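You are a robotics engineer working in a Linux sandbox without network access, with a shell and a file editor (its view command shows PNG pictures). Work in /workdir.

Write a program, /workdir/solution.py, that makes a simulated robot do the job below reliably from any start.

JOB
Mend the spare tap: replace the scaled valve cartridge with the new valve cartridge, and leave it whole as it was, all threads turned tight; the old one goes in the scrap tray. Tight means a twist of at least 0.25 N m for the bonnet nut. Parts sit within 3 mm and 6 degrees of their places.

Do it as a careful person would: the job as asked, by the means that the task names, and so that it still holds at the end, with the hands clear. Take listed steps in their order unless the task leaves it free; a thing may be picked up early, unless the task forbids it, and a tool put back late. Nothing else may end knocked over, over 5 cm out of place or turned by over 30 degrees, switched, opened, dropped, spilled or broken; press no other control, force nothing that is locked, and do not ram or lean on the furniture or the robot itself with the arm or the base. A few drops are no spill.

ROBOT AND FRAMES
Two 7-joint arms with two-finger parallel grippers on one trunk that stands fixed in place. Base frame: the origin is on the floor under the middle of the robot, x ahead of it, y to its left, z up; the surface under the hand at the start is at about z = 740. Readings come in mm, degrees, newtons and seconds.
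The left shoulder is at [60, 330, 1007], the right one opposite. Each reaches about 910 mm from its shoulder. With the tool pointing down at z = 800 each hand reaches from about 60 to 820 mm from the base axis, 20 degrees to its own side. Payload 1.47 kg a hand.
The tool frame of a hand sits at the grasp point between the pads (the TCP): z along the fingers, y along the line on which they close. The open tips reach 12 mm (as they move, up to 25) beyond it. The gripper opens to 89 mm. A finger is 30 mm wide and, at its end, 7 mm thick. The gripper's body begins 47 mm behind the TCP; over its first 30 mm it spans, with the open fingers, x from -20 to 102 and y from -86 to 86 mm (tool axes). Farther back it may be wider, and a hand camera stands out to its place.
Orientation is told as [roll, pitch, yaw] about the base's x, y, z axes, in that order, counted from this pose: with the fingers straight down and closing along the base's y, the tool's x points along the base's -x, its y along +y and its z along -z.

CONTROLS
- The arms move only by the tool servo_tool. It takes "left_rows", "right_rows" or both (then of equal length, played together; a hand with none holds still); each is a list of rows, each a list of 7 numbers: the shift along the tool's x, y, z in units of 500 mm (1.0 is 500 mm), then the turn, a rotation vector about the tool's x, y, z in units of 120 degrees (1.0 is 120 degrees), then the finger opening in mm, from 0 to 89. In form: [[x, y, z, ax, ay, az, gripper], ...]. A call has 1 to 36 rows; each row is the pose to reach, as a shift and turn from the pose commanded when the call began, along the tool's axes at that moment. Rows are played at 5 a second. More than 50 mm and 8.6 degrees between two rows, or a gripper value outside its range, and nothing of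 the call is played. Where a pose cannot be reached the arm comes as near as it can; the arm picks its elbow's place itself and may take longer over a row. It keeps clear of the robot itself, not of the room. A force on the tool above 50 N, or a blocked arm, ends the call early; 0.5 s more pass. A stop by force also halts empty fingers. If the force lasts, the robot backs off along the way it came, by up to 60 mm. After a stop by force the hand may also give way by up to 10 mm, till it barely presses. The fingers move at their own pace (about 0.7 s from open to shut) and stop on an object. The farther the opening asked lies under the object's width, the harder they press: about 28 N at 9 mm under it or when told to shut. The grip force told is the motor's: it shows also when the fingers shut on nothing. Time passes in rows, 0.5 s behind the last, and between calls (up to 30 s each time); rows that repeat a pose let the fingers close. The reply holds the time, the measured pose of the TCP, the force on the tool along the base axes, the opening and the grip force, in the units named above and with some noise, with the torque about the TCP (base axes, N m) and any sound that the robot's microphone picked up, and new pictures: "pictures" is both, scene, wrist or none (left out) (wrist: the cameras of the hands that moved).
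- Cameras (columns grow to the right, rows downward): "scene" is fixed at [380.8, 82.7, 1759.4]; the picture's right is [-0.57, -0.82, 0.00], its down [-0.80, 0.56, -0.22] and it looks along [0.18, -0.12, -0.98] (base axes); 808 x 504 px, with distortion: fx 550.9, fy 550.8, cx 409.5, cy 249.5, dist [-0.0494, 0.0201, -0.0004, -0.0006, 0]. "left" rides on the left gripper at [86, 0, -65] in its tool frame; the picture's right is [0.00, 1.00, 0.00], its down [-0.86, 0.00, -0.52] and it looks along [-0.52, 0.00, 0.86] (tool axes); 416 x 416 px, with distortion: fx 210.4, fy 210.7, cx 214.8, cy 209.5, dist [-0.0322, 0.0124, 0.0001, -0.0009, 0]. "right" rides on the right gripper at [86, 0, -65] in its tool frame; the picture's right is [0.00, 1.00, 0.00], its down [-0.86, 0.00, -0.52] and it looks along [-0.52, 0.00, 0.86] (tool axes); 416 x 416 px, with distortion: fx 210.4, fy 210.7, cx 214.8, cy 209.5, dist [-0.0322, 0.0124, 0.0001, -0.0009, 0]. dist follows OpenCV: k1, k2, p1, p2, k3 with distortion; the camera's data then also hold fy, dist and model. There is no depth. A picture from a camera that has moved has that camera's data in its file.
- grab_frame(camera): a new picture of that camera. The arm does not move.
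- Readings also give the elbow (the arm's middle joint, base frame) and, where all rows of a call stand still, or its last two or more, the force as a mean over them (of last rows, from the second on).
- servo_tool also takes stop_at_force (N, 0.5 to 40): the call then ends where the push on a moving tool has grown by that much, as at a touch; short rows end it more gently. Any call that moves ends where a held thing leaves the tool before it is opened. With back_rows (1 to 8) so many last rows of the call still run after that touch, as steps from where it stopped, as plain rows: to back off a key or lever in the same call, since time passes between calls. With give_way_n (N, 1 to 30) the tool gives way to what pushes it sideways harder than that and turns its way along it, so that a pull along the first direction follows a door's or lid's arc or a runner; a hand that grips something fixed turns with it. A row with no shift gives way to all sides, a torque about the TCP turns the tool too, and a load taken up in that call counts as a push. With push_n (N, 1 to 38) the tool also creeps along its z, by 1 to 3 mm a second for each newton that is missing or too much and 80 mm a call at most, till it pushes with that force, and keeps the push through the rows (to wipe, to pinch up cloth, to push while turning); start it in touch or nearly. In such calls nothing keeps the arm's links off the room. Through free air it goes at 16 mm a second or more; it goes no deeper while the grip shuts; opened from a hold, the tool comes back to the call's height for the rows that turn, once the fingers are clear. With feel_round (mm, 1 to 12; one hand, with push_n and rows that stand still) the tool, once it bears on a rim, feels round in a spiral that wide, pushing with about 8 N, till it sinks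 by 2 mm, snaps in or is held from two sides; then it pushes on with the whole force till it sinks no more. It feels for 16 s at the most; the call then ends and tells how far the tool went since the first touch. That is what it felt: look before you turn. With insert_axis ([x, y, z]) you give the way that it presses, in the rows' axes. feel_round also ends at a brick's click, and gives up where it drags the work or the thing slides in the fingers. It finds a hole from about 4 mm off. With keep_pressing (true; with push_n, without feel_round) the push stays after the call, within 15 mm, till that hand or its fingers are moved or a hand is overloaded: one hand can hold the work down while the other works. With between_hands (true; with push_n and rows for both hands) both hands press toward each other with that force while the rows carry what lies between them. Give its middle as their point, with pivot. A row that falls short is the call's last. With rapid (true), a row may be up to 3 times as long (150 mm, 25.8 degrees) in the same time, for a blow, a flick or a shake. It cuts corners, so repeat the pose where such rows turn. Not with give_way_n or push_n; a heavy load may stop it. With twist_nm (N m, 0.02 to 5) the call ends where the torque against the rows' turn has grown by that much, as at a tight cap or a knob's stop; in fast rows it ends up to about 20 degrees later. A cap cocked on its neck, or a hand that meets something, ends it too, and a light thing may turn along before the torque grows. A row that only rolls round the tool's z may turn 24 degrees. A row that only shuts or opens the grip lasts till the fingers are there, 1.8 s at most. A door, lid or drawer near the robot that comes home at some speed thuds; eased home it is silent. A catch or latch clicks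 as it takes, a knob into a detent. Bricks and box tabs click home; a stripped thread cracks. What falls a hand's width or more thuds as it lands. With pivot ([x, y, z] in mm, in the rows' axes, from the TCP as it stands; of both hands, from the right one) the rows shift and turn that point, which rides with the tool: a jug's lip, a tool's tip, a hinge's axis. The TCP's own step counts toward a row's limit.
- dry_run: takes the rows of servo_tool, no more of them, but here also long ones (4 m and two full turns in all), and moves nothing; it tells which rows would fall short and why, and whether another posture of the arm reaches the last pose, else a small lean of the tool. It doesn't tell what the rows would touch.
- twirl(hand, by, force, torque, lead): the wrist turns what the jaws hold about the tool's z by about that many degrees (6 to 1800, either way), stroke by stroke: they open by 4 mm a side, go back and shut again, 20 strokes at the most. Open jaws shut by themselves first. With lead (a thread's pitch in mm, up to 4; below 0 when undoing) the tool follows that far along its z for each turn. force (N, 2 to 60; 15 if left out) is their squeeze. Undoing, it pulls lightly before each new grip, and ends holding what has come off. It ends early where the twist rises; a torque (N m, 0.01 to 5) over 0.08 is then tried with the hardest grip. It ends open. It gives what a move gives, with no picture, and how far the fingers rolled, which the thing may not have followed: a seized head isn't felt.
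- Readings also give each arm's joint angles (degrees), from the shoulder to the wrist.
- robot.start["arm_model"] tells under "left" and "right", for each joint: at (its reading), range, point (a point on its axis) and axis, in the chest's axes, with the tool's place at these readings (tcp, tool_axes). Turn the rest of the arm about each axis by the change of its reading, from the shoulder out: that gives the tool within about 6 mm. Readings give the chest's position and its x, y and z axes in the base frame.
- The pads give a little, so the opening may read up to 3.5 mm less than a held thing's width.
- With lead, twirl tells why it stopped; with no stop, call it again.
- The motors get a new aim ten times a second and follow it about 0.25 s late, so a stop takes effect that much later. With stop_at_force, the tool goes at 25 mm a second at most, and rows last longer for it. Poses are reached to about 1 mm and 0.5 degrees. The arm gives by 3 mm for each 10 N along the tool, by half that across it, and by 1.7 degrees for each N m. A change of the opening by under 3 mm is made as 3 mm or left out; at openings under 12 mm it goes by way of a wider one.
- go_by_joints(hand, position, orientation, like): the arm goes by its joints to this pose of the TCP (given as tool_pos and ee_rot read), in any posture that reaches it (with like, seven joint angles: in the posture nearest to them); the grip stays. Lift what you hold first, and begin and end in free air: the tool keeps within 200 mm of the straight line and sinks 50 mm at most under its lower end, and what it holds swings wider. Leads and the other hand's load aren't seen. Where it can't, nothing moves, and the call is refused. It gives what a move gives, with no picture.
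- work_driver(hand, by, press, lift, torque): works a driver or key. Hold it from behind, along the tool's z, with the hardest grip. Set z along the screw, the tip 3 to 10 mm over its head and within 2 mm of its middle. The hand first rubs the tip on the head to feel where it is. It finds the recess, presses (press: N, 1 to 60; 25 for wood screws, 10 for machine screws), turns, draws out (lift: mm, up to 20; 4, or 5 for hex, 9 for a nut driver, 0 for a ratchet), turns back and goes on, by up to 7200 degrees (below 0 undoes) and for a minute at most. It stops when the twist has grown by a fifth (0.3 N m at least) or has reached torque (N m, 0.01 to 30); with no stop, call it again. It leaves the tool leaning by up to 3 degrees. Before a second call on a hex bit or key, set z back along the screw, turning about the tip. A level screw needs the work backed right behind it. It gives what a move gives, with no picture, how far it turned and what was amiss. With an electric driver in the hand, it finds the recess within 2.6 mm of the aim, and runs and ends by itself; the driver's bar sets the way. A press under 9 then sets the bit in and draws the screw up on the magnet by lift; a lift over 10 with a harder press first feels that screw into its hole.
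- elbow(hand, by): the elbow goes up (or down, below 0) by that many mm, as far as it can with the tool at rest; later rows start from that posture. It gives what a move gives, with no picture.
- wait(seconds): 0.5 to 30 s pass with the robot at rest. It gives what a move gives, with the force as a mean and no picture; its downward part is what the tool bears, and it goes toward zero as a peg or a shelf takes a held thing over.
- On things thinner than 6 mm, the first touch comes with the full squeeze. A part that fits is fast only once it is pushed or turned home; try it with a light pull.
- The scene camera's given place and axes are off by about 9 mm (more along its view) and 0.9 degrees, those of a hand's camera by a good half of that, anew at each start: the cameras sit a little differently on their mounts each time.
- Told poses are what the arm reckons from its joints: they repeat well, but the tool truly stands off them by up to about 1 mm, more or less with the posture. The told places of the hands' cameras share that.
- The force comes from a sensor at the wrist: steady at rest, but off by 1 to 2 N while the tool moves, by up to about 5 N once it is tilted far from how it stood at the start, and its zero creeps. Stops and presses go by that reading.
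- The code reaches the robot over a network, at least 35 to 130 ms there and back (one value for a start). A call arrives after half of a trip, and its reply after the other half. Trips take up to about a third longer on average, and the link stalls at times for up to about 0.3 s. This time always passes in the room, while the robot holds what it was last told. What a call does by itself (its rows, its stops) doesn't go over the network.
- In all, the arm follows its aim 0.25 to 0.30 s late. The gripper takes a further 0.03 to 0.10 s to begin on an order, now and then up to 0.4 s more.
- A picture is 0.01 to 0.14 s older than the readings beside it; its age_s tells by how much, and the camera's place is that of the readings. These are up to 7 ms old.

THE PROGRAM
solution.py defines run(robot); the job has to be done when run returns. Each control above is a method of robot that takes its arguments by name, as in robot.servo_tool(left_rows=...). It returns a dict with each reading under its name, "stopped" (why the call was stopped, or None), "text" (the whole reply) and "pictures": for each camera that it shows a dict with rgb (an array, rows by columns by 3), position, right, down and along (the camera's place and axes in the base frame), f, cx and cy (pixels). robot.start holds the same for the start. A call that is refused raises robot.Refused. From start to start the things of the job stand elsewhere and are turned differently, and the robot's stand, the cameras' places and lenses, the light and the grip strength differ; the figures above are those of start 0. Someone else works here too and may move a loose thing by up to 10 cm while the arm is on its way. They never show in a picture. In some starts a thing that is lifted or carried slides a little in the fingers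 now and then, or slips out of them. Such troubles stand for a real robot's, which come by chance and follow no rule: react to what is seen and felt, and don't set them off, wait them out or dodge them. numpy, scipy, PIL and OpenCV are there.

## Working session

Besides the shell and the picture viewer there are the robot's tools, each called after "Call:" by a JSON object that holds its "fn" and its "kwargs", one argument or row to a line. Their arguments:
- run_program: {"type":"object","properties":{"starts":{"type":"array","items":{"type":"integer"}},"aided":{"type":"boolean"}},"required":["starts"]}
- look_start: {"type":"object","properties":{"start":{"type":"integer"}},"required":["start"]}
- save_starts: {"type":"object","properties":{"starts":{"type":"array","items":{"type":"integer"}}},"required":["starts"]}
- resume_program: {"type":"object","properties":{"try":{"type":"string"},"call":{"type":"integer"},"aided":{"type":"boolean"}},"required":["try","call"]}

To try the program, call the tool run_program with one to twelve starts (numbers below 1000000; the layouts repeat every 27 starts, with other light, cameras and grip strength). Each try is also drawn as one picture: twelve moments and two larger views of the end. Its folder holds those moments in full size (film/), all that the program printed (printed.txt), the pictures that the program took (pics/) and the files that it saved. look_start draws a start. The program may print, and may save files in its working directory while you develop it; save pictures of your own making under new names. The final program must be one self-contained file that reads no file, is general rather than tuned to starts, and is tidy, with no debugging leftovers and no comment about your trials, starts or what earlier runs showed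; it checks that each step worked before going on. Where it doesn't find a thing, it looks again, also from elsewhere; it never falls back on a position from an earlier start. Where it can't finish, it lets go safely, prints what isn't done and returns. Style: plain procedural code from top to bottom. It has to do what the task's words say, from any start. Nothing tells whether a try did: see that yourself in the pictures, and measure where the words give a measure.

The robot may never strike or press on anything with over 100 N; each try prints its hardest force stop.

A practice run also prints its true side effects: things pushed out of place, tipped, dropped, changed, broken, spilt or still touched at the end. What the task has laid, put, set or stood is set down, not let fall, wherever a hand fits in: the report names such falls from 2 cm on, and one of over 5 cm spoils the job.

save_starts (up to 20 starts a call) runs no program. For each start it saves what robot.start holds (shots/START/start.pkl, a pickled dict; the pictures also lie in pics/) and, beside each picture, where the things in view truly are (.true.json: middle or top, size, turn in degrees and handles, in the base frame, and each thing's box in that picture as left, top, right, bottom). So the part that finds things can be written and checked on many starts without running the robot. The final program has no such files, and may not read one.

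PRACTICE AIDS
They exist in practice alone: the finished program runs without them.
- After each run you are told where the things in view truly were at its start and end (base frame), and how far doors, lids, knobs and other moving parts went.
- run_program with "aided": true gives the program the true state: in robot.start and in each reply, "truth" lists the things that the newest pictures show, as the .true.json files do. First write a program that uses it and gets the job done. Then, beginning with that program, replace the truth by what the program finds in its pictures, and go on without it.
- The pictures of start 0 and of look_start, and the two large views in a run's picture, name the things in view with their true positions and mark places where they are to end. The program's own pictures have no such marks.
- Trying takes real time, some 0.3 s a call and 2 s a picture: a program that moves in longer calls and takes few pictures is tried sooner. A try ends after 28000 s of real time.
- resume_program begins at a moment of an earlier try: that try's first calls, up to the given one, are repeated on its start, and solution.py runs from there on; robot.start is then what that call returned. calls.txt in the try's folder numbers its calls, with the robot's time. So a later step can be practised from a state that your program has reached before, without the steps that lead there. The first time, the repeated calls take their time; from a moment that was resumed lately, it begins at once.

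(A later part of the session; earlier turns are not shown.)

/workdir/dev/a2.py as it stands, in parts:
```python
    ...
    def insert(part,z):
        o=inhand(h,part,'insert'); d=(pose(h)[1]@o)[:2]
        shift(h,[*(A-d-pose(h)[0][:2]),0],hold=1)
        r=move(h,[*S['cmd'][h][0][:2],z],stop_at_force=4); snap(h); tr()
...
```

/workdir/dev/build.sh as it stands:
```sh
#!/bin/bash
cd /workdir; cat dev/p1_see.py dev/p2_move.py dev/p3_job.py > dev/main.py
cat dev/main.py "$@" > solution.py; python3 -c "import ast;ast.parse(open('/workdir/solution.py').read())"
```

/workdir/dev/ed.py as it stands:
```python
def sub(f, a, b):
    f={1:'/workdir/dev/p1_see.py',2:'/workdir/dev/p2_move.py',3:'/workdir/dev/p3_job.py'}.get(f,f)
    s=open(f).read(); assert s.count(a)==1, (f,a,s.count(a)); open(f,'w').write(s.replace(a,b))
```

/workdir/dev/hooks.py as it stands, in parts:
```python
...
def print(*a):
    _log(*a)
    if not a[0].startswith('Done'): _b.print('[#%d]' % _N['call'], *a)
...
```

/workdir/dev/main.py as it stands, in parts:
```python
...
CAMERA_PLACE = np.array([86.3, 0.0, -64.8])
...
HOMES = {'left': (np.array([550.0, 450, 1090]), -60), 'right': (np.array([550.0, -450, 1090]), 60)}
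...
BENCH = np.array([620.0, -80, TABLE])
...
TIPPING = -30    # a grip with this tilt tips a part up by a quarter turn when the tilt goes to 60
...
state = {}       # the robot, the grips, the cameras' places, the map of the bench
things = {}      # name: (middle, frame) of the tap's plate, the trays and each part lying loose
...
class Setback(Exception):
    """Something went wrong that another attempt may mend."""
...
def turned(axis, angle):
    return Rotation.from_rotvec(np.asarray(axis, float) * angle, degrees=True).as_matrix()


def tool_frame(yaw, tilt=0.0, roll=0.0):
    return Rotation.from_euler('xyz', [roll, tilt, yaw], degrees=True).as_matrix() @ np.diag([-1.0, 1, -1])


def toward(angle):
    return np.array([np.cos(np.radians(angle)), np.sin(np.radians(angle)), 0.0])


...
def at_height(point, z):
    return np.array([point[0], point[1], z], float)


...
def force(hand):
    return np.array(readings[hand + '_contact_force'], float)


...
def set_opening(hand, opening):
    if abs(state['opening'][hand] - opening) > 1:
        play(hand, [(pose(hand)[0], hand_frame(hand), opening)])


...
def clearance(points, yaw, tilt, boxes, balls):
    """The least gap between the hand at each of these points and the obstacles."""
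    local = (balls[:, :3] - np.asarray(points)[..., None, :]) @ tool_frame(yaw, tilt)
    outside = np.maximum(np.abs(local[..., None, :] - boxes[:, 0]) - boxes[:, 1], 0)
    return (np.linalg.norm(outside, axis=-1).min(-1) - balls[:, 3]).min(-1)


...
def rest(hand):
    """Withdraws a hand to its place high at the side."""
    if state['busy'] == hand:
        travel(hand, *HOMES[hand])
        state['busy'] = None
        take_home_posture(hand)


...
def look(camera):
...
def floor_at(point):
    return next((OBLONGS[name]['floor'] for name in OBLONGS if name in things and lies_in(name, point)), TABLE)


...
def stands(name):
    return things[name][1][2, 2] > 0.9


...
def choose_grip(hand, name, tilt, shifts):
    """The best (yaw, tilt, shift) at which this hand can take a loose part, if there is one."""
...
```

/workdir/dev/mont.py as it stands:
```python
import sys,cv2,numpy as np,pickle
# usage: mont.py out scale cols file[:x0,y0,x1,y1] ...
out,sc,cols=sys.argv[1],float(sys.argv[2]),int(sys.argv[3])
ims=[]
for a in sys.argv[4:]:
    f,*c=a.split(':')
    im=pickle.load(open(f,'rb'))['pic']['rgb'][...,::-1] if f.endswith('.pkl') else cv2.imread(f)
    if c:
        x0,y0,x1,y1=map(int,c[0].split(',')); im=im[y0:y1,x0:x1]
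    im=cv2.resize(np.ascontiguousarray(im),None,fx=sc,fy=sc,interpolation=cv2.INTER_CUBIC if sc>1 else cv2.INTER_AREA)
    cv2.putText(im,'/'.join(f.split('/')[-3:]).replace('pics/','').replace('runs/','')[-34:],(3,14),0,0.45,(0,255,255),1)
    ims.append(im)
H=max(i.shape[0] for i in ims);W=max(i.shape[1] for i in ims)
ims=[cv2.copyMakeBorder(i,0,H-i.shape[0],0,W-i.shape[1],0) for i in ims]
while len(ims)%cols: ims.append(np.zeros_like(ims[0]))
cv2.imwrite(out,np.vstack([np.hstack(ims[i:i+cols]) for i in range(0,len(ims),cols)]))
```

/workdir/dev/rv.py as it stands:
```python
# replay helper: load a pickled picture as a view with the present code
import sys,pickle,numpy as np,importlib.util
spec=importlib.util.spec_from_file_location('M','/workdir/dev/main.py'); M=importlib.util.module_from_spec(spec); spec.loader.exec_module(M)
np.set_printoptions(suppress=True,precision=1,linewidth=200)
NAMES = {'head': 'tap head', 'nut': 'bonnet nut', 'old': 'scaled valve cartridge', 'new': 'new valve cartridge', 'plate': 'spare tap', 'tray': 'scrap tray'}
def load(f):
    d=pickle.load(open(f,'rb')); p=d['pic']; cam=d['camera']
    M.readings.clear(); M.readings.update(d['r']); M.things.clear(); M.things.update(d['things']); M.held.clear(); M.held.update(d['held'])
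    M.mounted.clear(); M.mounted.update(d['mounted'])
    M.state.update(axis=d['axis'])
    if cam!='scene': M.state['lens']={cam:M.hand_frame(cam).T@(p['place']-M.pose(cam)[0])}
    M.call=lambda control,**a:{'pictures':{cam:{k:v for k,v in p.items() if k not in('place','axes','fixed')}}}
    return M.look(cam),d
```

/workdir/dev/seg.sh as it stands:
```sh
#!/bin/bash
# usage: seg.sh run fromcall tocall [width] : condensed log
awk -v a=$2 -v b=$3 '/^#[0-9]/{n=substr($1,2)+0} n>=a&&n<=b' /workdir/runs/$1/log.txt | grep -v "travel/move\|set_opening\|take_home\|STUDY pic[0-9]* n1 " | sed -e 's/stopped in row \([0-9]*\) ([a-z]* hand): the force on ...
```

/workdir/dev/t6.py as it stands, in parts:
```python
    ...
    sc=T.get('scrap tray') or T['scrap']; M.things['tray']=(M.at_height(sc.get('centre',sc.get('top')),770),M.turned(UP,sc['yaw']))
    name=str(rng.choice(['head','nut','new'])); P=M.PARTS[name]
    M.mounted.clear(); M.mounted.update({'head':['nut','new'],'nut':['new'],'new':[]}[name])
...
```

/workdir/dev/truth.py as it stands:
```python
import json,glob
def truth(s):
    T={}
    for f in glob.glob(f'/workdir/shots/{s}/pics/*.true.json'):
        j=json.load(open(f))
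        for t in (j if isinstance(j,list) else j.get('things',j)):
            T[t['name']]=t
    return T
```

View /workdir/view/a.png

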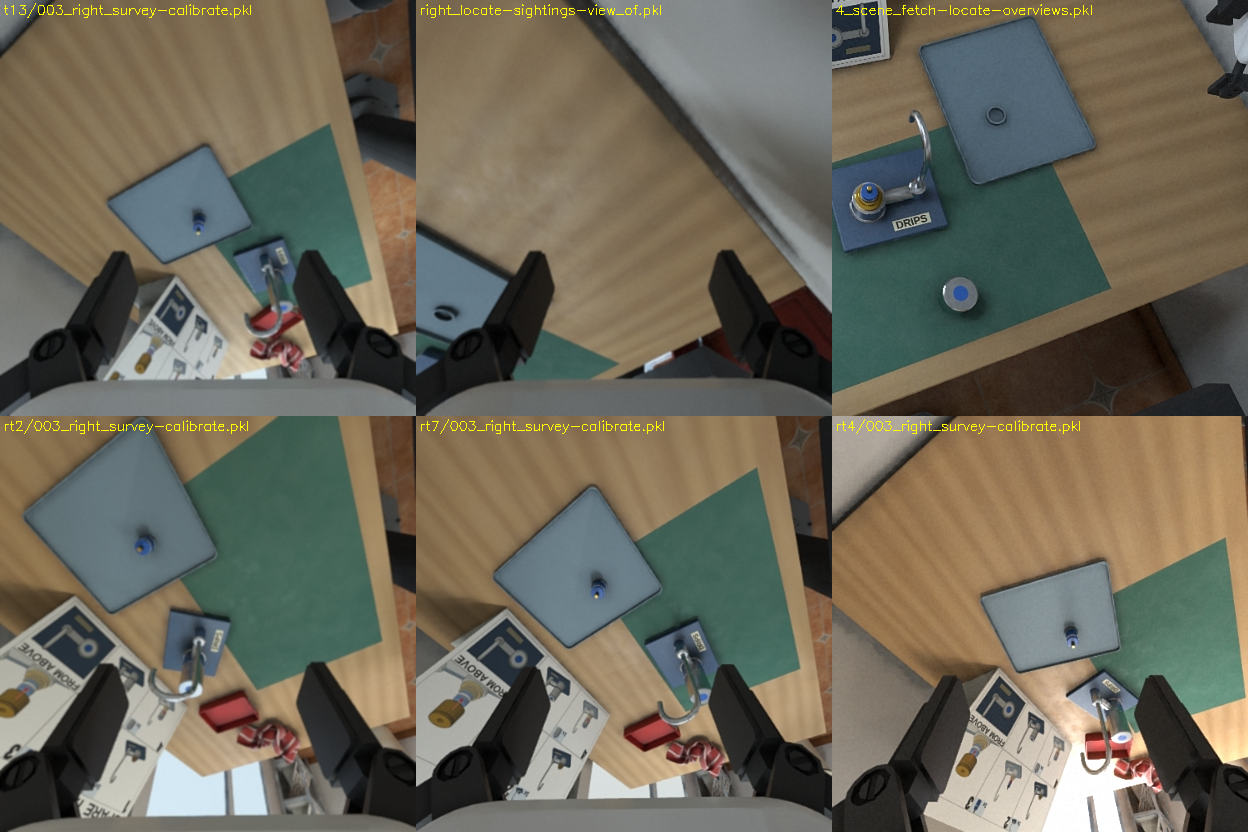

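```bash
cd /workdir; python3 - <<'E'
import pickle,glob,re,numpy as np
done={}
for run in sorted(glob.glob('runs/0[234]*')):
    s=int(run.split('start')[1])%27
    if s in done: continue
    D={}
    for f in sorted(glob.glob(run+'/*.pkl')):
        T=pickle.load(open(f,'rb')).get('truth') or {}
        for k in ('tap leaflet','red tea towel','spare tap','spares tray'):
            if k in T: D.setdefault(k,T[k])
        if len(D)==4: break
    if 'tap leaflet' in D: done[s]=D
for s in sorted(done):
    D=done[s]; L=D['tap leaflet']; print(s,L['centre'],L.get('size'),L['yaw'],L.get('tilt'),'tap',D['spare tap']['centre'][:2],'towel',D.get('red tea towel',{}).get('centre'),'spares',D.get('spares tray',{}).get('centre'))
E
```

```text
0 [886.0, -45.0, 873.0] [420.0, 193.0, 265.0] -90.0 0 tap [472.0, -13.0] towel [636.0, 426.0, 762.0] spares [617.0, -291.0, 746.0]
1 [987.0, -234.0, 873.0] [420.0, 193.0, 265.0] -88.0 0 tap [659.0, -142.0] towel [736.0, 276.0, 762.0] spares [719.0, -433.0, 746.0]
2 [945.0, -305.0, 873.0] [420.0, 193.0, 265.0] -90.0 0 tap [703.0, -281.0] towel [686.0, 176.0, 762.0] spares [678.0, -549.0, 746.0]
3 [985.0, -254.0, 873.0] [420.0, 193.0, 265.0] -89.0 0 tap [612.0, -83.0] towel [736.0, 326.0, 762.0] spares [714.0, -405.0, 746.0]
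4 [897.0, -58.0, 873.0] [420.0, 193.0, 265.0] -90.0 0 tap [615.0, -29.0] towel [636.0, 426.0, 762.0] spares [616.0, -307.0, 746.0]
5 [984.0, -111.0, 873.0] [420.0, 193.0, 265.0] -89.0 0 tap [575.0, -98.0] towel [736.0, 376.0, 762.0] spares [730.0, -355.0, 746.0]
6 [973.0, -266.0, 873.0] [420.0, 193.0, 265.0] -94.0 0 tap [706.0, -120.0] towel [736.0, 326.0, 762.0] spares [709.0, -392.0, 746.0]
7 [937.0, -277.0, 873.0] [420.0, 193.0, 265.0] -91.0 0 tap [560.0, -165.0] towel [686.0, 276.0, 762.0] spares [667.0, -450.0, 746.0]
8 [989.0, -175.0, 873.0] [420.0, 193.0, 265.0] -89.0 0 tap [644.0, -148.0] towel [736.0, 326.0, 762.0] spares [723.0, -413.0, 746.0]
9 [928.0, -76.0, 873.0] [420.0, 193.0, 265.0] -92.0 0 tap [600.0, -39.0] towel [686.0, 375.0, 762.0] spares [654.0, -344.0, 746.0]
11 [1045.0, -5.0, 873.0] [420.0, 193.0, 265.0] -90.0 0 tap [679.0, 31.0] towel [786.0, 476.0, 762.0] spares [764.0, -242.0, 746.0]
13 [961.0, 23.0, 873.0] [420.0, 193.0, 265.0] -97.0 0 tap [602.0, -74.0] towel [736.0, 376.0, 762.0] spares [706.0, -334.0, 746.0]
14 [1046.0, -50.0, 873.0] [420.0, 193.0, 265.0] -90.0 0 tap [672.0, -69.0] towel [786.0, 376.0, 762.0] spares [775.0, -349.0, 746.0]
15 [994.0, -31.0, 873.0] [420.0, 193.0, 265.0] -91.0 0 tap [588.0, -37.0] towel [736.0, 426.0, 762.0] spares [705.0, -288.0, 746.0]
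16 [895.0, -55.0, 873.0] [420.0, 193.0, 265.0] -90.0 0 tap [644.0, 15.0] towel [636.0, 425.0, 762.0] spares [618.0, -308.0, 746.0]
17 [939.0, -111.0, 873.0] [420.0, 193.0, 265.0] -92.0 0 tap [680.0, -44.0] towel [686.0, 375.0, 762.0] spares [675.0, -336.0, 746.0]
18 [958.0, -53.0, 873.0] [420.0, 193.0, 265.0] -80.0 0 tap [621.0, -177.0] towel [736.0, 326.0, 762.0] spares [730.0, -405.0, 746.0]
19 [991.0, -48.0, 873.0] [420.0, 193.0, 265.0] -91.0 0 tap [585.0, -4.0] towel [736.0, 426.0, 762.0] spares [706.0, -306.0, 746.0]
20 [934.0, 41.0, 873.0] [420.0, 193.0, 265.0] -89.0 0 tap [601.0, 73.0] towel [686.0, 476.0, 762.0] spares [658.0, -259.0, 746.0]
21 [942.0, -206.0, 873.0] [420.0, 193.0, 265.0] -90.0 0 tap [626.0, -120.0] towel [686.0, 326.0, 762.0] spares [654.0, -404.0, 746.0]
22 [979.0, -102.0, 873.0] [420.0, 193.0, 265.0] -91.0 0 tap [628.0, -3.0] towel [736.0, 425.0, 762.0] spares [703.0, -296.0, 746.0]
23 [945.0, -205.0, 873.0] [420.0, 193.0, 265.0] -90.0 0 tap [616.0, -180.0] towel [686.0, 276.0, 762.0] spares [677.0, -443.0, 746.0]
24 [931.0, -195.0, 873.0] [420.0, 193.0, 265.0] -92.0 0 tap [700.0, -138.0] towel [686.0, 326.0, 762.0] spares [656.0, -399.0, 746.0]
25 [896.0, -44.0, 873.0] [420.0, 193.0, 265.0] -90.0 0 tap [519.0, -23.0] towel [636.0, 426.0, 762.0] spares [616.0, -308.0, 746.0]
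26 [878.0, -102.0, 873.0] [420.0, 193.0, 265.0] -88.0 0 tap [548.0, -3.0] towel [636.0, 426.0, 762.0] spares [615.0, -305.0, 746.0]
```

```bash
cd /workdir/dev; python3 - <<'E'
from ed import sub
sub(2, """        if reply['stopped']:
            raise Setback(f'the {hand} hand met something')""", """        if reply['stopped'] or np.linalg.norm(force(hand)) > 12:
            raise Setback(f'the {hand} hand met something')""")
sub(2, '''def travel(hand, point, yaw, tilt=0.0):
''', '''def in_bounds(point, yaw, tilt):
    """Whether the hand keeps near the job's things; farther out there may be a wall or the leaflet."""
    places = np.array(list(state['places'].values()))
    ends = point + np.array([[0, 0, 25], [110, 0, -44], [0, 90, -58], [0, -90, -58]]) @ tool_frame(yaw, tilt).T
    beyond = ends - places[np.abs(places[:, 1] - ends[:, 1:2]).argmin(1)]
    return beyond[:, 0].max() < 160 and np.abs(beyond[:, 1]).max() < 340


def travel(hand, point, yaw, tilt=0.0):
''')
sub(2, """        vias = [halfway] + [halfway + far * toward(angle) for far in (70, 140, 220) for angle in range(0, 360, 45)]
        for via in vias:
""", """        detours = [halfway + far * toward(angle) for far in (70, 140, 220) for angle in range(0, 360, 45)]
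        for via in [halfway] + [each for each in detours if in_bounds(each, 0, 0)]:
""")
sub(2, """    for hand in HOMES:
        rest(hand)
    yield look('scene')""", """    for hand in HOMES:
        rest(hand)
        set_opening(hand, 89)
    yield look('scene')""")
sub(2, """                and clearance(point, yaw, tilt, boxes, balls) > 25:""", """                and in_bounds(point, yaw, tilt) and clearance(point, yaw, tilt, boxes, balls) > 25:""")
sub(2, """(('tray', things['tray'][0]), ('spares', state['spares'])):""", """(('tray', things['tray'][0]), ('spares', state['places']['new'])):""")
sub(2, '''def viewpoint(''', '''def floors_near(point, distance):
    return {floor_at(point + distance * toward(angle)) for angle in range(0, 360, 45)}


def viewpoint(''')
sub(2, """    floors = {floor_at(place + 15 * toward(angle)) for angle in range(0, 360, 45)}
""", "")
sub(2, "for floor in floors for z", "for floor in floors_near(place, 15) for z")
sub(3, "        if gap > 0 and reached and not failed:", "        if gap > 0 and reached and in_bounds(way[0], yaw, tilt) and not failed:")
sub(3, """    state['spares'] = things['new'][0]
""", """    state['places'] = {name: things[name][0] for name in ('plate', 'tray', 'new')}
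""")
sub(3, "lens={hand: CAMERA_PLACE for hand in HOMES})", "lens={hand: CAMERA_PLACE for hand in HOMES}, places={'bench': BENCH})")
sub(3, '''    """Moves a loose part to a roomy spot, tipping it toward upright if needed; tells whether a hand could take it."""
    tilts = [TIPPING] * (name != 'old' and not stands(name)) + [0, 30, 45, -25, 60]
''', '''    """Moves a loose part to a roomy spot; tells whether a hand could take it.

    A part that doesn't stand is tipped toward upright on the way, unless it may be leaning on a rim.
    """
    tilts = [0, 30, 45, -25, 60]
    if name != 'old' and not stands(name):
        tilts.insert(len(tilts) if len(floors_near(things[name][0], 28)) > 1 else 0, TIPPING)
''')
E
cd ..; grep -n "state\['spares'\]" dev/p*.py | grep -v p1_old; sed -i "s/M.state.update(axis=d\['axis'\])/M.state.update(axis=d['axis'],places={'b':M.BENCH})/" dev/rv.py; sed -i "s/    name=str(rng.choice/    M.state['places']={'plate':M.things['plate'][0],'tray':M.things['tray'][0],'new':np.array(T['new valve cartridge']['centre'],float)}\n    name=str(rng.choice/" dev/t6.py; dev/build.sh; awk 'length>120' dev/main.py; python3 dev/t6.py 500; cat > dev/t10.py <<'E'
# which places on the bench can be looked at and gripped, with the bounds
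import sys; sys.path.insert(0,'dev')
from rv import *
from truth import truth
for s in (0,3,11,13,22,24):
    T=truth(s); t=T['spare tap']; R=M.turned(M.UP,t['yaw']); A=M.at_height(t['centre'],752)+R@[-30.3,-6.3,0]
    M.things.clear(); M.things['plate']=(A+R@M.PLATE_MIDDLE,R); M.state.update(axis=-M.PLATE_MIDDLE,missed=[])
    sc=T.get('scrap tray') or T['scrap']; M.things['tray']=(M.at_height(sc.get('centre',sc.get('top')),770),M.turned(M.UP,sc['yaw']))
    M.state['places']={'plate':M.things['plate'][0],'tray':M.things['tray'][0],'new':np.array(T['new valve cartridge']['centre'],float)}
    print(s,{k:v[:2].round().tolist() for k,v in M.state['places'].items()}, 'tray view', any(M.viewpoint(h,M.things['tray'][0],330) for h in M.HOMES), 'old in tray view', any(M.viewpoint(h,M.things['tray'][0]-15*M.UP,200) for h in M.HOMES))
    for x in range(900,250,-60):
        row=''
        for y in range(600,-800,-40):
            p=np.array([x,y,754.5]); v=any(M.viewpoint(h,p,200) for h in M.HOMES)
            M.things['nut']=(p,np.eye(3)); g=any(M.choose_grip(h,'nut',tl,(0,)) for tl in (0,45,60) for h in M.HOMES); del M.things['nut']
            row+='#' if v and g else 'v' if v else 'g' if g else '.'
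        print('%4d'%x,row)
E
time python3 dev/t10.py
```

```text
[((False, -25), 1), ((False, -30), 1), ((False, 0), 171), ((False, 30), 18), ((False, 45), 12), ((False, 60), 1), ((False, None), 64), ((True, -25), 28), ((True, -30), 7), ((True, 0), 67), ((True, 30), 24), ((True, 45), 9), ((True, 60), 2), ((True, None), 95)]
0 {'plate': [471.0, -12.0], 'tray': [670.0, 215.0], 'new': [593.0, -256.0]} tray view True old in tray view True
 900 ...................................
 840 ...................................
 780 .v########v#v......................
 720 .v######vvvv#......##########v.....
 660 .v######v##v#v....v###########v....
 600 .v#######vvv##vvv#############v....
 540 .v##############v#############v....
 480 .v############vvvvv###########v....
 420 .v############vvvv############vv...
 360 vv##############v#############vv...
 300 vv############################v....
3 {'plate': [611.0, -83.0], 'tray': [840.0, 88.0], 'new': [681.0, -379.0]} tray view True old in tray view True
 900 ......#####vvvv....................
 840 .....######vv#vv.....vvvvvvvvvvvvv.
 780 .....######vvvvv.....############v.
 720 ....v############vv##############v.
 660 ...vv############vv##############v.
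 600 ...vv###########vvvv#############vv
 540 ....v##########v#vvv#############vv
 480 ....v############################vv
 420 ....v############################vv
 360 ....v############################v.
 300 ....v############################v.
11 {'plate': [678.0, 32.0], 'tray': [819.0, 284.0], 'new': [727.0, -220.0]} tray view True old in tray view True
 900 vv####vvvvvv.......................
 840 ######vv#vv#vvvvvv###########v.....
 780 ######vv#vv##vvv#############v.....
 720 ############vvvvvv###########v.....
 660 #############vvvv############v.....
 600 ##############v#v############v.....
 540 #############################v.....
 480 #############################v.....
 420 #############################vv....
 360 #############################vv....
 300 #############################vv....
13 {'plate': [601.0, -74.0], 'tray': [676.0, 165.0], 'new': [677.0, -303.0]} tray view True old in tray view True
 900 ...................................
 840 ....vvvvvvvvvv......vvvvvvvvvvv....
 780 ...########vv#v.....###########v...
 720 ..v######v#vv####vv############v...
 660 ..v######v###v###vv############v...
 600 ..v#######vvv##vvvvv###########v...
 540 ..v################v###########vv..
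 480 ..v############################vv..
 420 ..v############################vv..
 360 ..v############################vv..
 300 ..v############################v...
22 {'plate': [627.0, -3.0], 'tray': [838.0, 192.0], 'new': [676.0, -264.0]} tray view True old in tray view True
 900 ...#####vvvvv......................
 840 ..v#####vv#vv......vvvvvvvvvvv.....
 780 ..v#####vvvvvvvvvvv###########v....
 720 ..############vvvv############v....
 660 .v############vvvv############v....
 600 .v###########vvvv#v###########v....
 540 .v#############v##############v....
 480 .v############################vv...
 420 .v############################vv...
 360 .v############################vv...
 300 .vv###########################vv...
24 {'plate': [699.0, -137.0], 'tray': [678.0, 120.0], 'new': [627.0, -368.0]} tray view True old in tray view True
 900 ...................................
 840 .....vvvvvvvvvvvvvvvvv.............
 780 ....############vvvvv#vvvvvvvvvvv..
 720 ...v#######v#vv#vvvvvv###########..
 660 ...v#######v#v##v#vvv############..
 600 ...v#######vvv######v############v.
 540 ...v#############################v.
 480 ...v#############################vv
 420 ...v#############################v.
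 360 ...v#############################v.
 300 ...v#############################v.
real	1m26.708s
user	1m26.679s
sys	0m0.028s
```

```bash
cd /workdir/dev; python3 - <<'E'
from ed import sub
sub(2, """    places = np.array(list(state['places'].values()))
""", """    places = np.array(list(state['places'].values()))
    places[:, 0] = np.maximum(places[:, 0], np.median(places[:, 0]))
""")
E
cd ..; dev/build.sh; python3 dev/t6.py 500; dev/build.sh dev/hooks.py dev/hooks_near.py
```

```text
[((False, -25), 5), ((False, 0), 183), ((False, 30), 20), ((False, 45), 12), ((False, 60), 2), ((False, None), 46), ((True, -25), 30), ((True, -30), 8), ((True, 0), 71), ((True, 30), 23), ((True, 45), 9), ((True, 60), 3), ((True, None), 88)]
```

Call:
{"fn": "run_program", "kwargs": {
  "starts": [4,13,24,11],
  "aided": true
}}

```text
start 4: the program ran to its end; ended at 801 s after 418 calls; force stops 0; side effects: none; picture: runs/041_start4/film.png
truly, at the start (base frame, mm): spare tap middle [615.0, -29.0, 845.0], turned -75.0 degrees; new valve cartridge middle [594.0, -271.0, 772.0], turned 77.0 degrees; tap head middle [601.0, -2.0, 827.0], turned -75.0 degrees; scrap top [689.0, 193.0, 744.0], turned -114.0 degrees; spares tray middle [616.0, -307.0, 746.0], turned -103.0 degrees
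truly, at the end (base frame, mm): spare tap middle [615.0, -29.0, 845.0], turned -75.0 degrees; bonnet nut middle [483.0, 98.0, 754.0], turned -60.0 degrees; tap head middle [438.0, 2.0, 769.0], turned -75.0 degrees; scaled valve cartridge middle [687.0, 187.0, 772.0], turned -162.0 degrees; scrap top [689.0, 193.0, 744.0], turned -114.0 degrees; red tea towel middle [636.0, 426.0, 762.0], its own corners [[676.0, 408.0, 741.0], [731.0, 338.0, 784.0], [576.0, 401.0, 741.0], [636.0, 543.0, 741.0]], 21% lying open; spares tray middle [616.0, -307.0, 746.0], turned -103.0 degrees; scrap tray middle [689.0, 193.0, 755.0], turned -114.0 degrees
[#101] Setback: the bonnet nut slipped out of the fingers.
[#197] Setback: the new cartridge is not on the tap.
[#239] OK new visit_tap row 3 -> [121, -228, 13] tilt 90, 136 s
[#261] Setback: the new cartridge is not on the tap.
[#315] OK new visit_tap row 3 -> [130, -113, 13] tilt 90, 154 s
[#335] Setback: the new cartridge is not on the tap.
[#414] LOST new visit_tap row 3: the new cartridge was not found
[#414] Stopped: the new cartridge was not found. Not done: put the new cartridge in; screw the bonnet nut on tight; press the tap head on.

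start 13: the program ran to its end; ended at 1151 s after 597 calls; force stops 0; side effects: none; picture: runs/041_start13/film.png
truly, at the start (base frame, mm): spare tap middle [602.0, -74.0, 845.0], turned -95.0 degrees; new valve cartridge middle [677.0, -303.0, 772.0], turned 89.0 degrees; tap head middle [598.0, -44.0, 827.0], turned -95.0 degrees; scrap top [676.0, 165.0, 744.0], turned -65.0 degrees; scrap tray middle [676.0, 165.0, 755.0], turned -65.0 degrees; spares tray middle [706.0, -334.0, 746.0], turned -91.0 degrees
truly, at the end (base frame, mm): spare tap middle [602.0, -74.0, 845.0], turned -95.0 degrees; new valve cartridge middle [598.0, -43.0, 820.0], turned 12.0 degrees; bonnet nut middle [599.0, -35.0, 834.0], turned -72.0 degrees; tap head middle [411.0, -2.0, 769.0], turned -99.0 degrees; scaled valve cartridge middle [673.0, 165.0, 772.0], turned 135.0 degrees; scrap top [676.0, 165.0, 744.0], turned -65.0 degrees; red tea towel middle [736.0, 376.0, 762.0], its own corners [[776.0, 358.0, 741.0], [831.0, 289.0, 784.0], [676.0, 351.0, 741.0], [736.0, 493.0, 741.0]], 21% lying open; spares tray middle [706.0, -334.0, 746.0], turned -91.0 degrees
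[#185] Setback: the new cartridge is not on the tap.
[#236] OK new visit_tap row 2 -> [60, -180, 13] tilt 90, 156 s
[#258] Setback: the new cartridge is not on the tap.
[#305] OK new visit_tap row 3 -> [-85, -117, 13] tilt 90, 137 s
[#329] Setback: the new cartridge is not on the tap.
[#368] Setback: the new cartridge slipped out of the fingers.
[#400] Setback: the right arm got into a cramped posture.
[#413] OK new visit_tap row 2 -> [-96, -136, 13] tilt 90, 225 s
[#512] OK nut visit_tap row 1 -> [-27, -128, 14] tilt 180, 146 s
[#595] LOST nut leave_tap row 0 -> [-8, -1, 94] tilt 29: the bonnet nut was not found
[#595] Stopped: the bonnet nut was not found. Not done: screw the bonnet nut on tight; press the tap head on.

start 24: the program ran to its end; ended at 332 s after 199 calls; force stops 0; side effects: none; picture: runs/041_start24/film.png
truly, at the start (base frame, mm): spare tap middle [700.0, -138.0, 845.0], turned -101.0 degrees; new valve cartridge middle [627.0, -368.0, 772.0], turned 88.0 degrees; tap head middle [699.0, -107.0, 827.0], turned -101.0 degrees; scrap top [678.0, 120.0, 744.0], turned -90.0 degrees; scrap tray middle [678.0, 120.0, 755.0], turned -90.0 degrees; red tea towel middle [686.0, 326.0, 762.0], its own corners [[726.0, 308.0, 741.0], [781.0, 239.0, 784.0], [626.0, 301.0, 741.0], [687.0, 443.0, 741.0]], 21% lying open
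truly, at the end (base frame, mm): spare tap middle [700.0, -138.0, 845.0], turned -101.0 degrees; new valve cartridge middle [817.0, 23.0, 753.0], turned 175.0 degrees; bonnet nut middle [500.0, -139.0, 754.0], turned -58.0 degrees; tap head middle [560.0, -19.0, 769.0], turned -101.0 degrees; scaled valve cartridge middle [679.0, 121.0, 772.0], turned 161.0 degrees; scrap top [678.0, 120.0, 744.0], turned -90.0 degrees; spares tray middle [656.0, -399.0, 746.0], turned -92.0 degrees; red tea towel middle [686.0, 326.0, 762.0], its own corners [[726.0, 308.0, 741.0], [781.0, 239.0, 784.0], [626.0, 301.0, 741.0], [687.0, 443.0, 741.0]], 21% lying open
[#184] Setback: the new cartridge is not on the tap.
[#197] LOST new visit_tap row 2 -> [-150, 90, 13] tilt 90: no hand can take the new cartridge where it lies
[#197] Stopped: no hand can take the new cartridge where it lies. Not done: put the new cartridge in; screw the bonnet nut on tight; press the tap head on.

start 11: the program ran to its end; ended at 447 s after 233 calls; force stops 0; side effects: none; picture: runs/041_start11/film.png
truly, at the start (base frame, mm): spare tap middle [679.0, 31.0, 845.0], turned -109.0 degrees; new valve cartridge middle [727.0, -220.0, 772.0], turned 105.0 degrees; tap head middle [683.0, 61.0, 827.0], turned -109.0 degrees; scrap top [819.0, 284.0, 744.0], turned -88.0 degrees
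truly, at the end (base frame, mm): spare tap middle [679.0, 31.0, 845.0], turned -109.0 degrees; new valve cartridge middle [722.0, -91.0, 753.0], turned -47.0 degrees; bonnet nut middle [460.0, 41.0, 754.0], turned -65.0 degrees; tap head middle [540.0, 138.0, 769.0], turned -109.0 degrees; scaled valve cartridge middle [809.0, 283.0, 757.0], turned 87.0 degrees; scrap top [820.0, 284.0, 744.0], turned -88.0 degrees; red tea towel middle [786.0, 476.0, 762.0], its own corners [[826.0, 458.0, 741.0], [881.0, 389.0, 784.0], [726.0, 451.0, 741.0], [786.0, 593.0, 741.0]], 21% lying open
[#138] Setback: the old cartridge slipped out of the fingers.
[#231] LOST new leave_tap row 0 -> [133, 86, 13] tilt 90: no hand can take the new cartridge where it lies
[#231] Stopped: no hand can take the new cartridge where it lies. Not done: put the new cartridge in; screw the bonnet nut on tight; press the tap head on.
```

```bash
cd /workdir; python3 - <<'E'
import re,glob,collections
C=collections.Counter()
for f in sorted(glob.glob('runs/0[234]*/log.txt')):
    if 'hooks' in f: continue
    src=open(f.replace('log.txt','solution.py')).read()
    forced='_ARM' in src or '_DROP' in src or 'w + 5' in src
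    L=open(f).read().split('\n')
    for i,l in enumerate(L):
        if 'slipped out' in l and (l.startswith('Setback: ') or not forced):
            j=i-1
            while not L[j].startswith('#'): j-=1
            if 'held thing left' in L[j]:
                w=L[j].split(); C[w[3]]+=1
                print(f[5:-8],*w[:1],w[3],*w[4:7],l[13:30])
print(C)
E
dev/seg.sh 041_start4 335 415 150 | grep -v "^#"; python3 dev/mont.py view/a.png 1 3 $(ls runs/041_start4/*scene*.pkl | tail -1):150,0,650,454 $(ls runs/041_start13/*scene*.pkl | tail -1):150,0,650,454 $(ls runs/041_start24/*scene*.pkl | tail -1):150,0,650,454 $(ls runs/041_start11/*scene*.pkl | tail -1):150,0,650,454 $(ls runs/041_start13/*see_tap.pkl | tail -1) $(ls runs/041_start11/*sightings*.pkl | tail -1)
```

```text
021_start11 #104 set_down/travel/move 459.9 41.8 805.1 bonnet nut slippe
030_start11 #238 fetch/pick/nudge 459.4 179.4 811.8 bonnet nut slippe
030_start22 #128 extract/leave_tap/move 488.6 14.4 929.8 old cartridge sli
030_start6 #190 visit_tap/travel/move 497.1 -38.5 892.6 new cartridge sli
031_start101 #22 set_down/travel/move 439.0 139.9 848.6 tap head slipped 
031_start103 #96 extract/leave_tap/nudge 609.6 21.9 930.0 bonnet nut slippe
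031_start103 #292 fetch/pick/nudge 459.0 -18.1 849.3 tap head slipped 
031_start106 #96 extract/leave_tap/nudge 509.3 4.7 930.3 bonnet nut slippe
031_start109 #126 set_down/travel/move 400.0 -19.9 859.5 old cartridge sli
031_start110 #102 set_down/lower/nudge 460.2 -139.7 809.1 bonnet nut slippe
031_start111 #195 fetch/pick/nudge 421.4 -140.3 836.4 bonnet nut slippe
032_start13 #101 extract/leave_tap/nudge 597.2 -44.1 929.3 bonnet nut slippe
032_start13 #298 bring_within_reach/pick/nudge 368.1 -295.9 841.6 new cartridge sli
032_start13 #485 bring_within_reach/pick/nudge 488.8 -7.3 837.2 bonnet nut slippe
039_start13 #316 set_down/lower/nudge 481.2 -239.2 848.5 tap head slipped 
040_start13 #154 put_in_tray/travel/move 516.2 -18.1 857.7 old cartridge sli
040_start13 #193 set_down/travel/move 428.4 5.2 836.2 old cartridge sli
040_start13 #277 set_down/travel/move 464.1 -30.3 897.3 new cartridge sli
040_start13 #345 set_down/travel/move 405.2 45.3 840.0 new cartridge sli
040_start4 #255 shift_part/pick/nudge 446.2 -167.6 840.5 new cartridge sli
040_start4 #302 set_down/lower/nudge 421.4 -120.8 839.7 new cartridge sli
040_start4 #376 set_down/travel/move 408.1 -137.1 835.3 new cartridge sli
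040_start4 #461 set_down/travel/move 324.0 27.5 839.5 bonnet nut slippe
040_start4 #520 shift_part/pick/nudge 536.8 -2.3 852.2 bonnet nut slippe
041_start11 #138 put_in_tray/travel/move 561.9 21.1 849.0 old cartridge sli
041_start13 #368 set_down/travel/move 498.6 -294.0 840.6 new cartridge sli
041_start4 #101 set_down/travel/move 479.1 120.4 835.1 bonnet nut slippe
Counter({'set_down/travel/move': 10, 'fetch/pick/nudge': 3, 'extract/leave_tap/nudge': 3, 'set_down/lower/nudge': 3, 'bring_within_reach/pick/nudge': 2, 'put_in_tray/travel/move': 2, 'shift_part/pick/nudge': 2, 'extract/leave_tap/move': 1, 'visit_tap/travel/move': 1})
Setback: the new cartridge is not on the tap.
   STUDY pic58 n2 new 0.72 [687.3 187.5 772. ] up 1.0 head 0 
   STUDY pic62 n2 new 0.65 [491.4  96.9 768. ] up 1.0 head 0 
   STUDY pic64 n2 new 0.59 [446.4  -6.7 752.5] up 0.0 head -129 
   STUDY pic66 n2 new 0.37 [ 588.1 -279.7  772. ] up 1.0 head 0 
   STUDY pic68 n2 new 0.53 [454.2  -2.  752.5] up 0.0 head 100 
   STUDY pic71 n2 new 0.64 [436.4 -20.  752.5] up 0.0 head -28 
   STUDY pic73 n2 new 0.40 [648.3 -96.6 768.5] up 0.0 head -71 
   STUDY pic79 n2 new 0.59 [569.9 -10.2 768.5] up 0.0 head 14 
   STUDY pic81 n2 new 0.47 [458.5  -1.8 752.5] up 0.0 head -132 
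LOST new visit_tap row 3: the new cartridge was not found
Stopped: the new cartridge was not found. Not done: put the new cartridge in; screw the bonnet nut on tight; press the tap head on.
```

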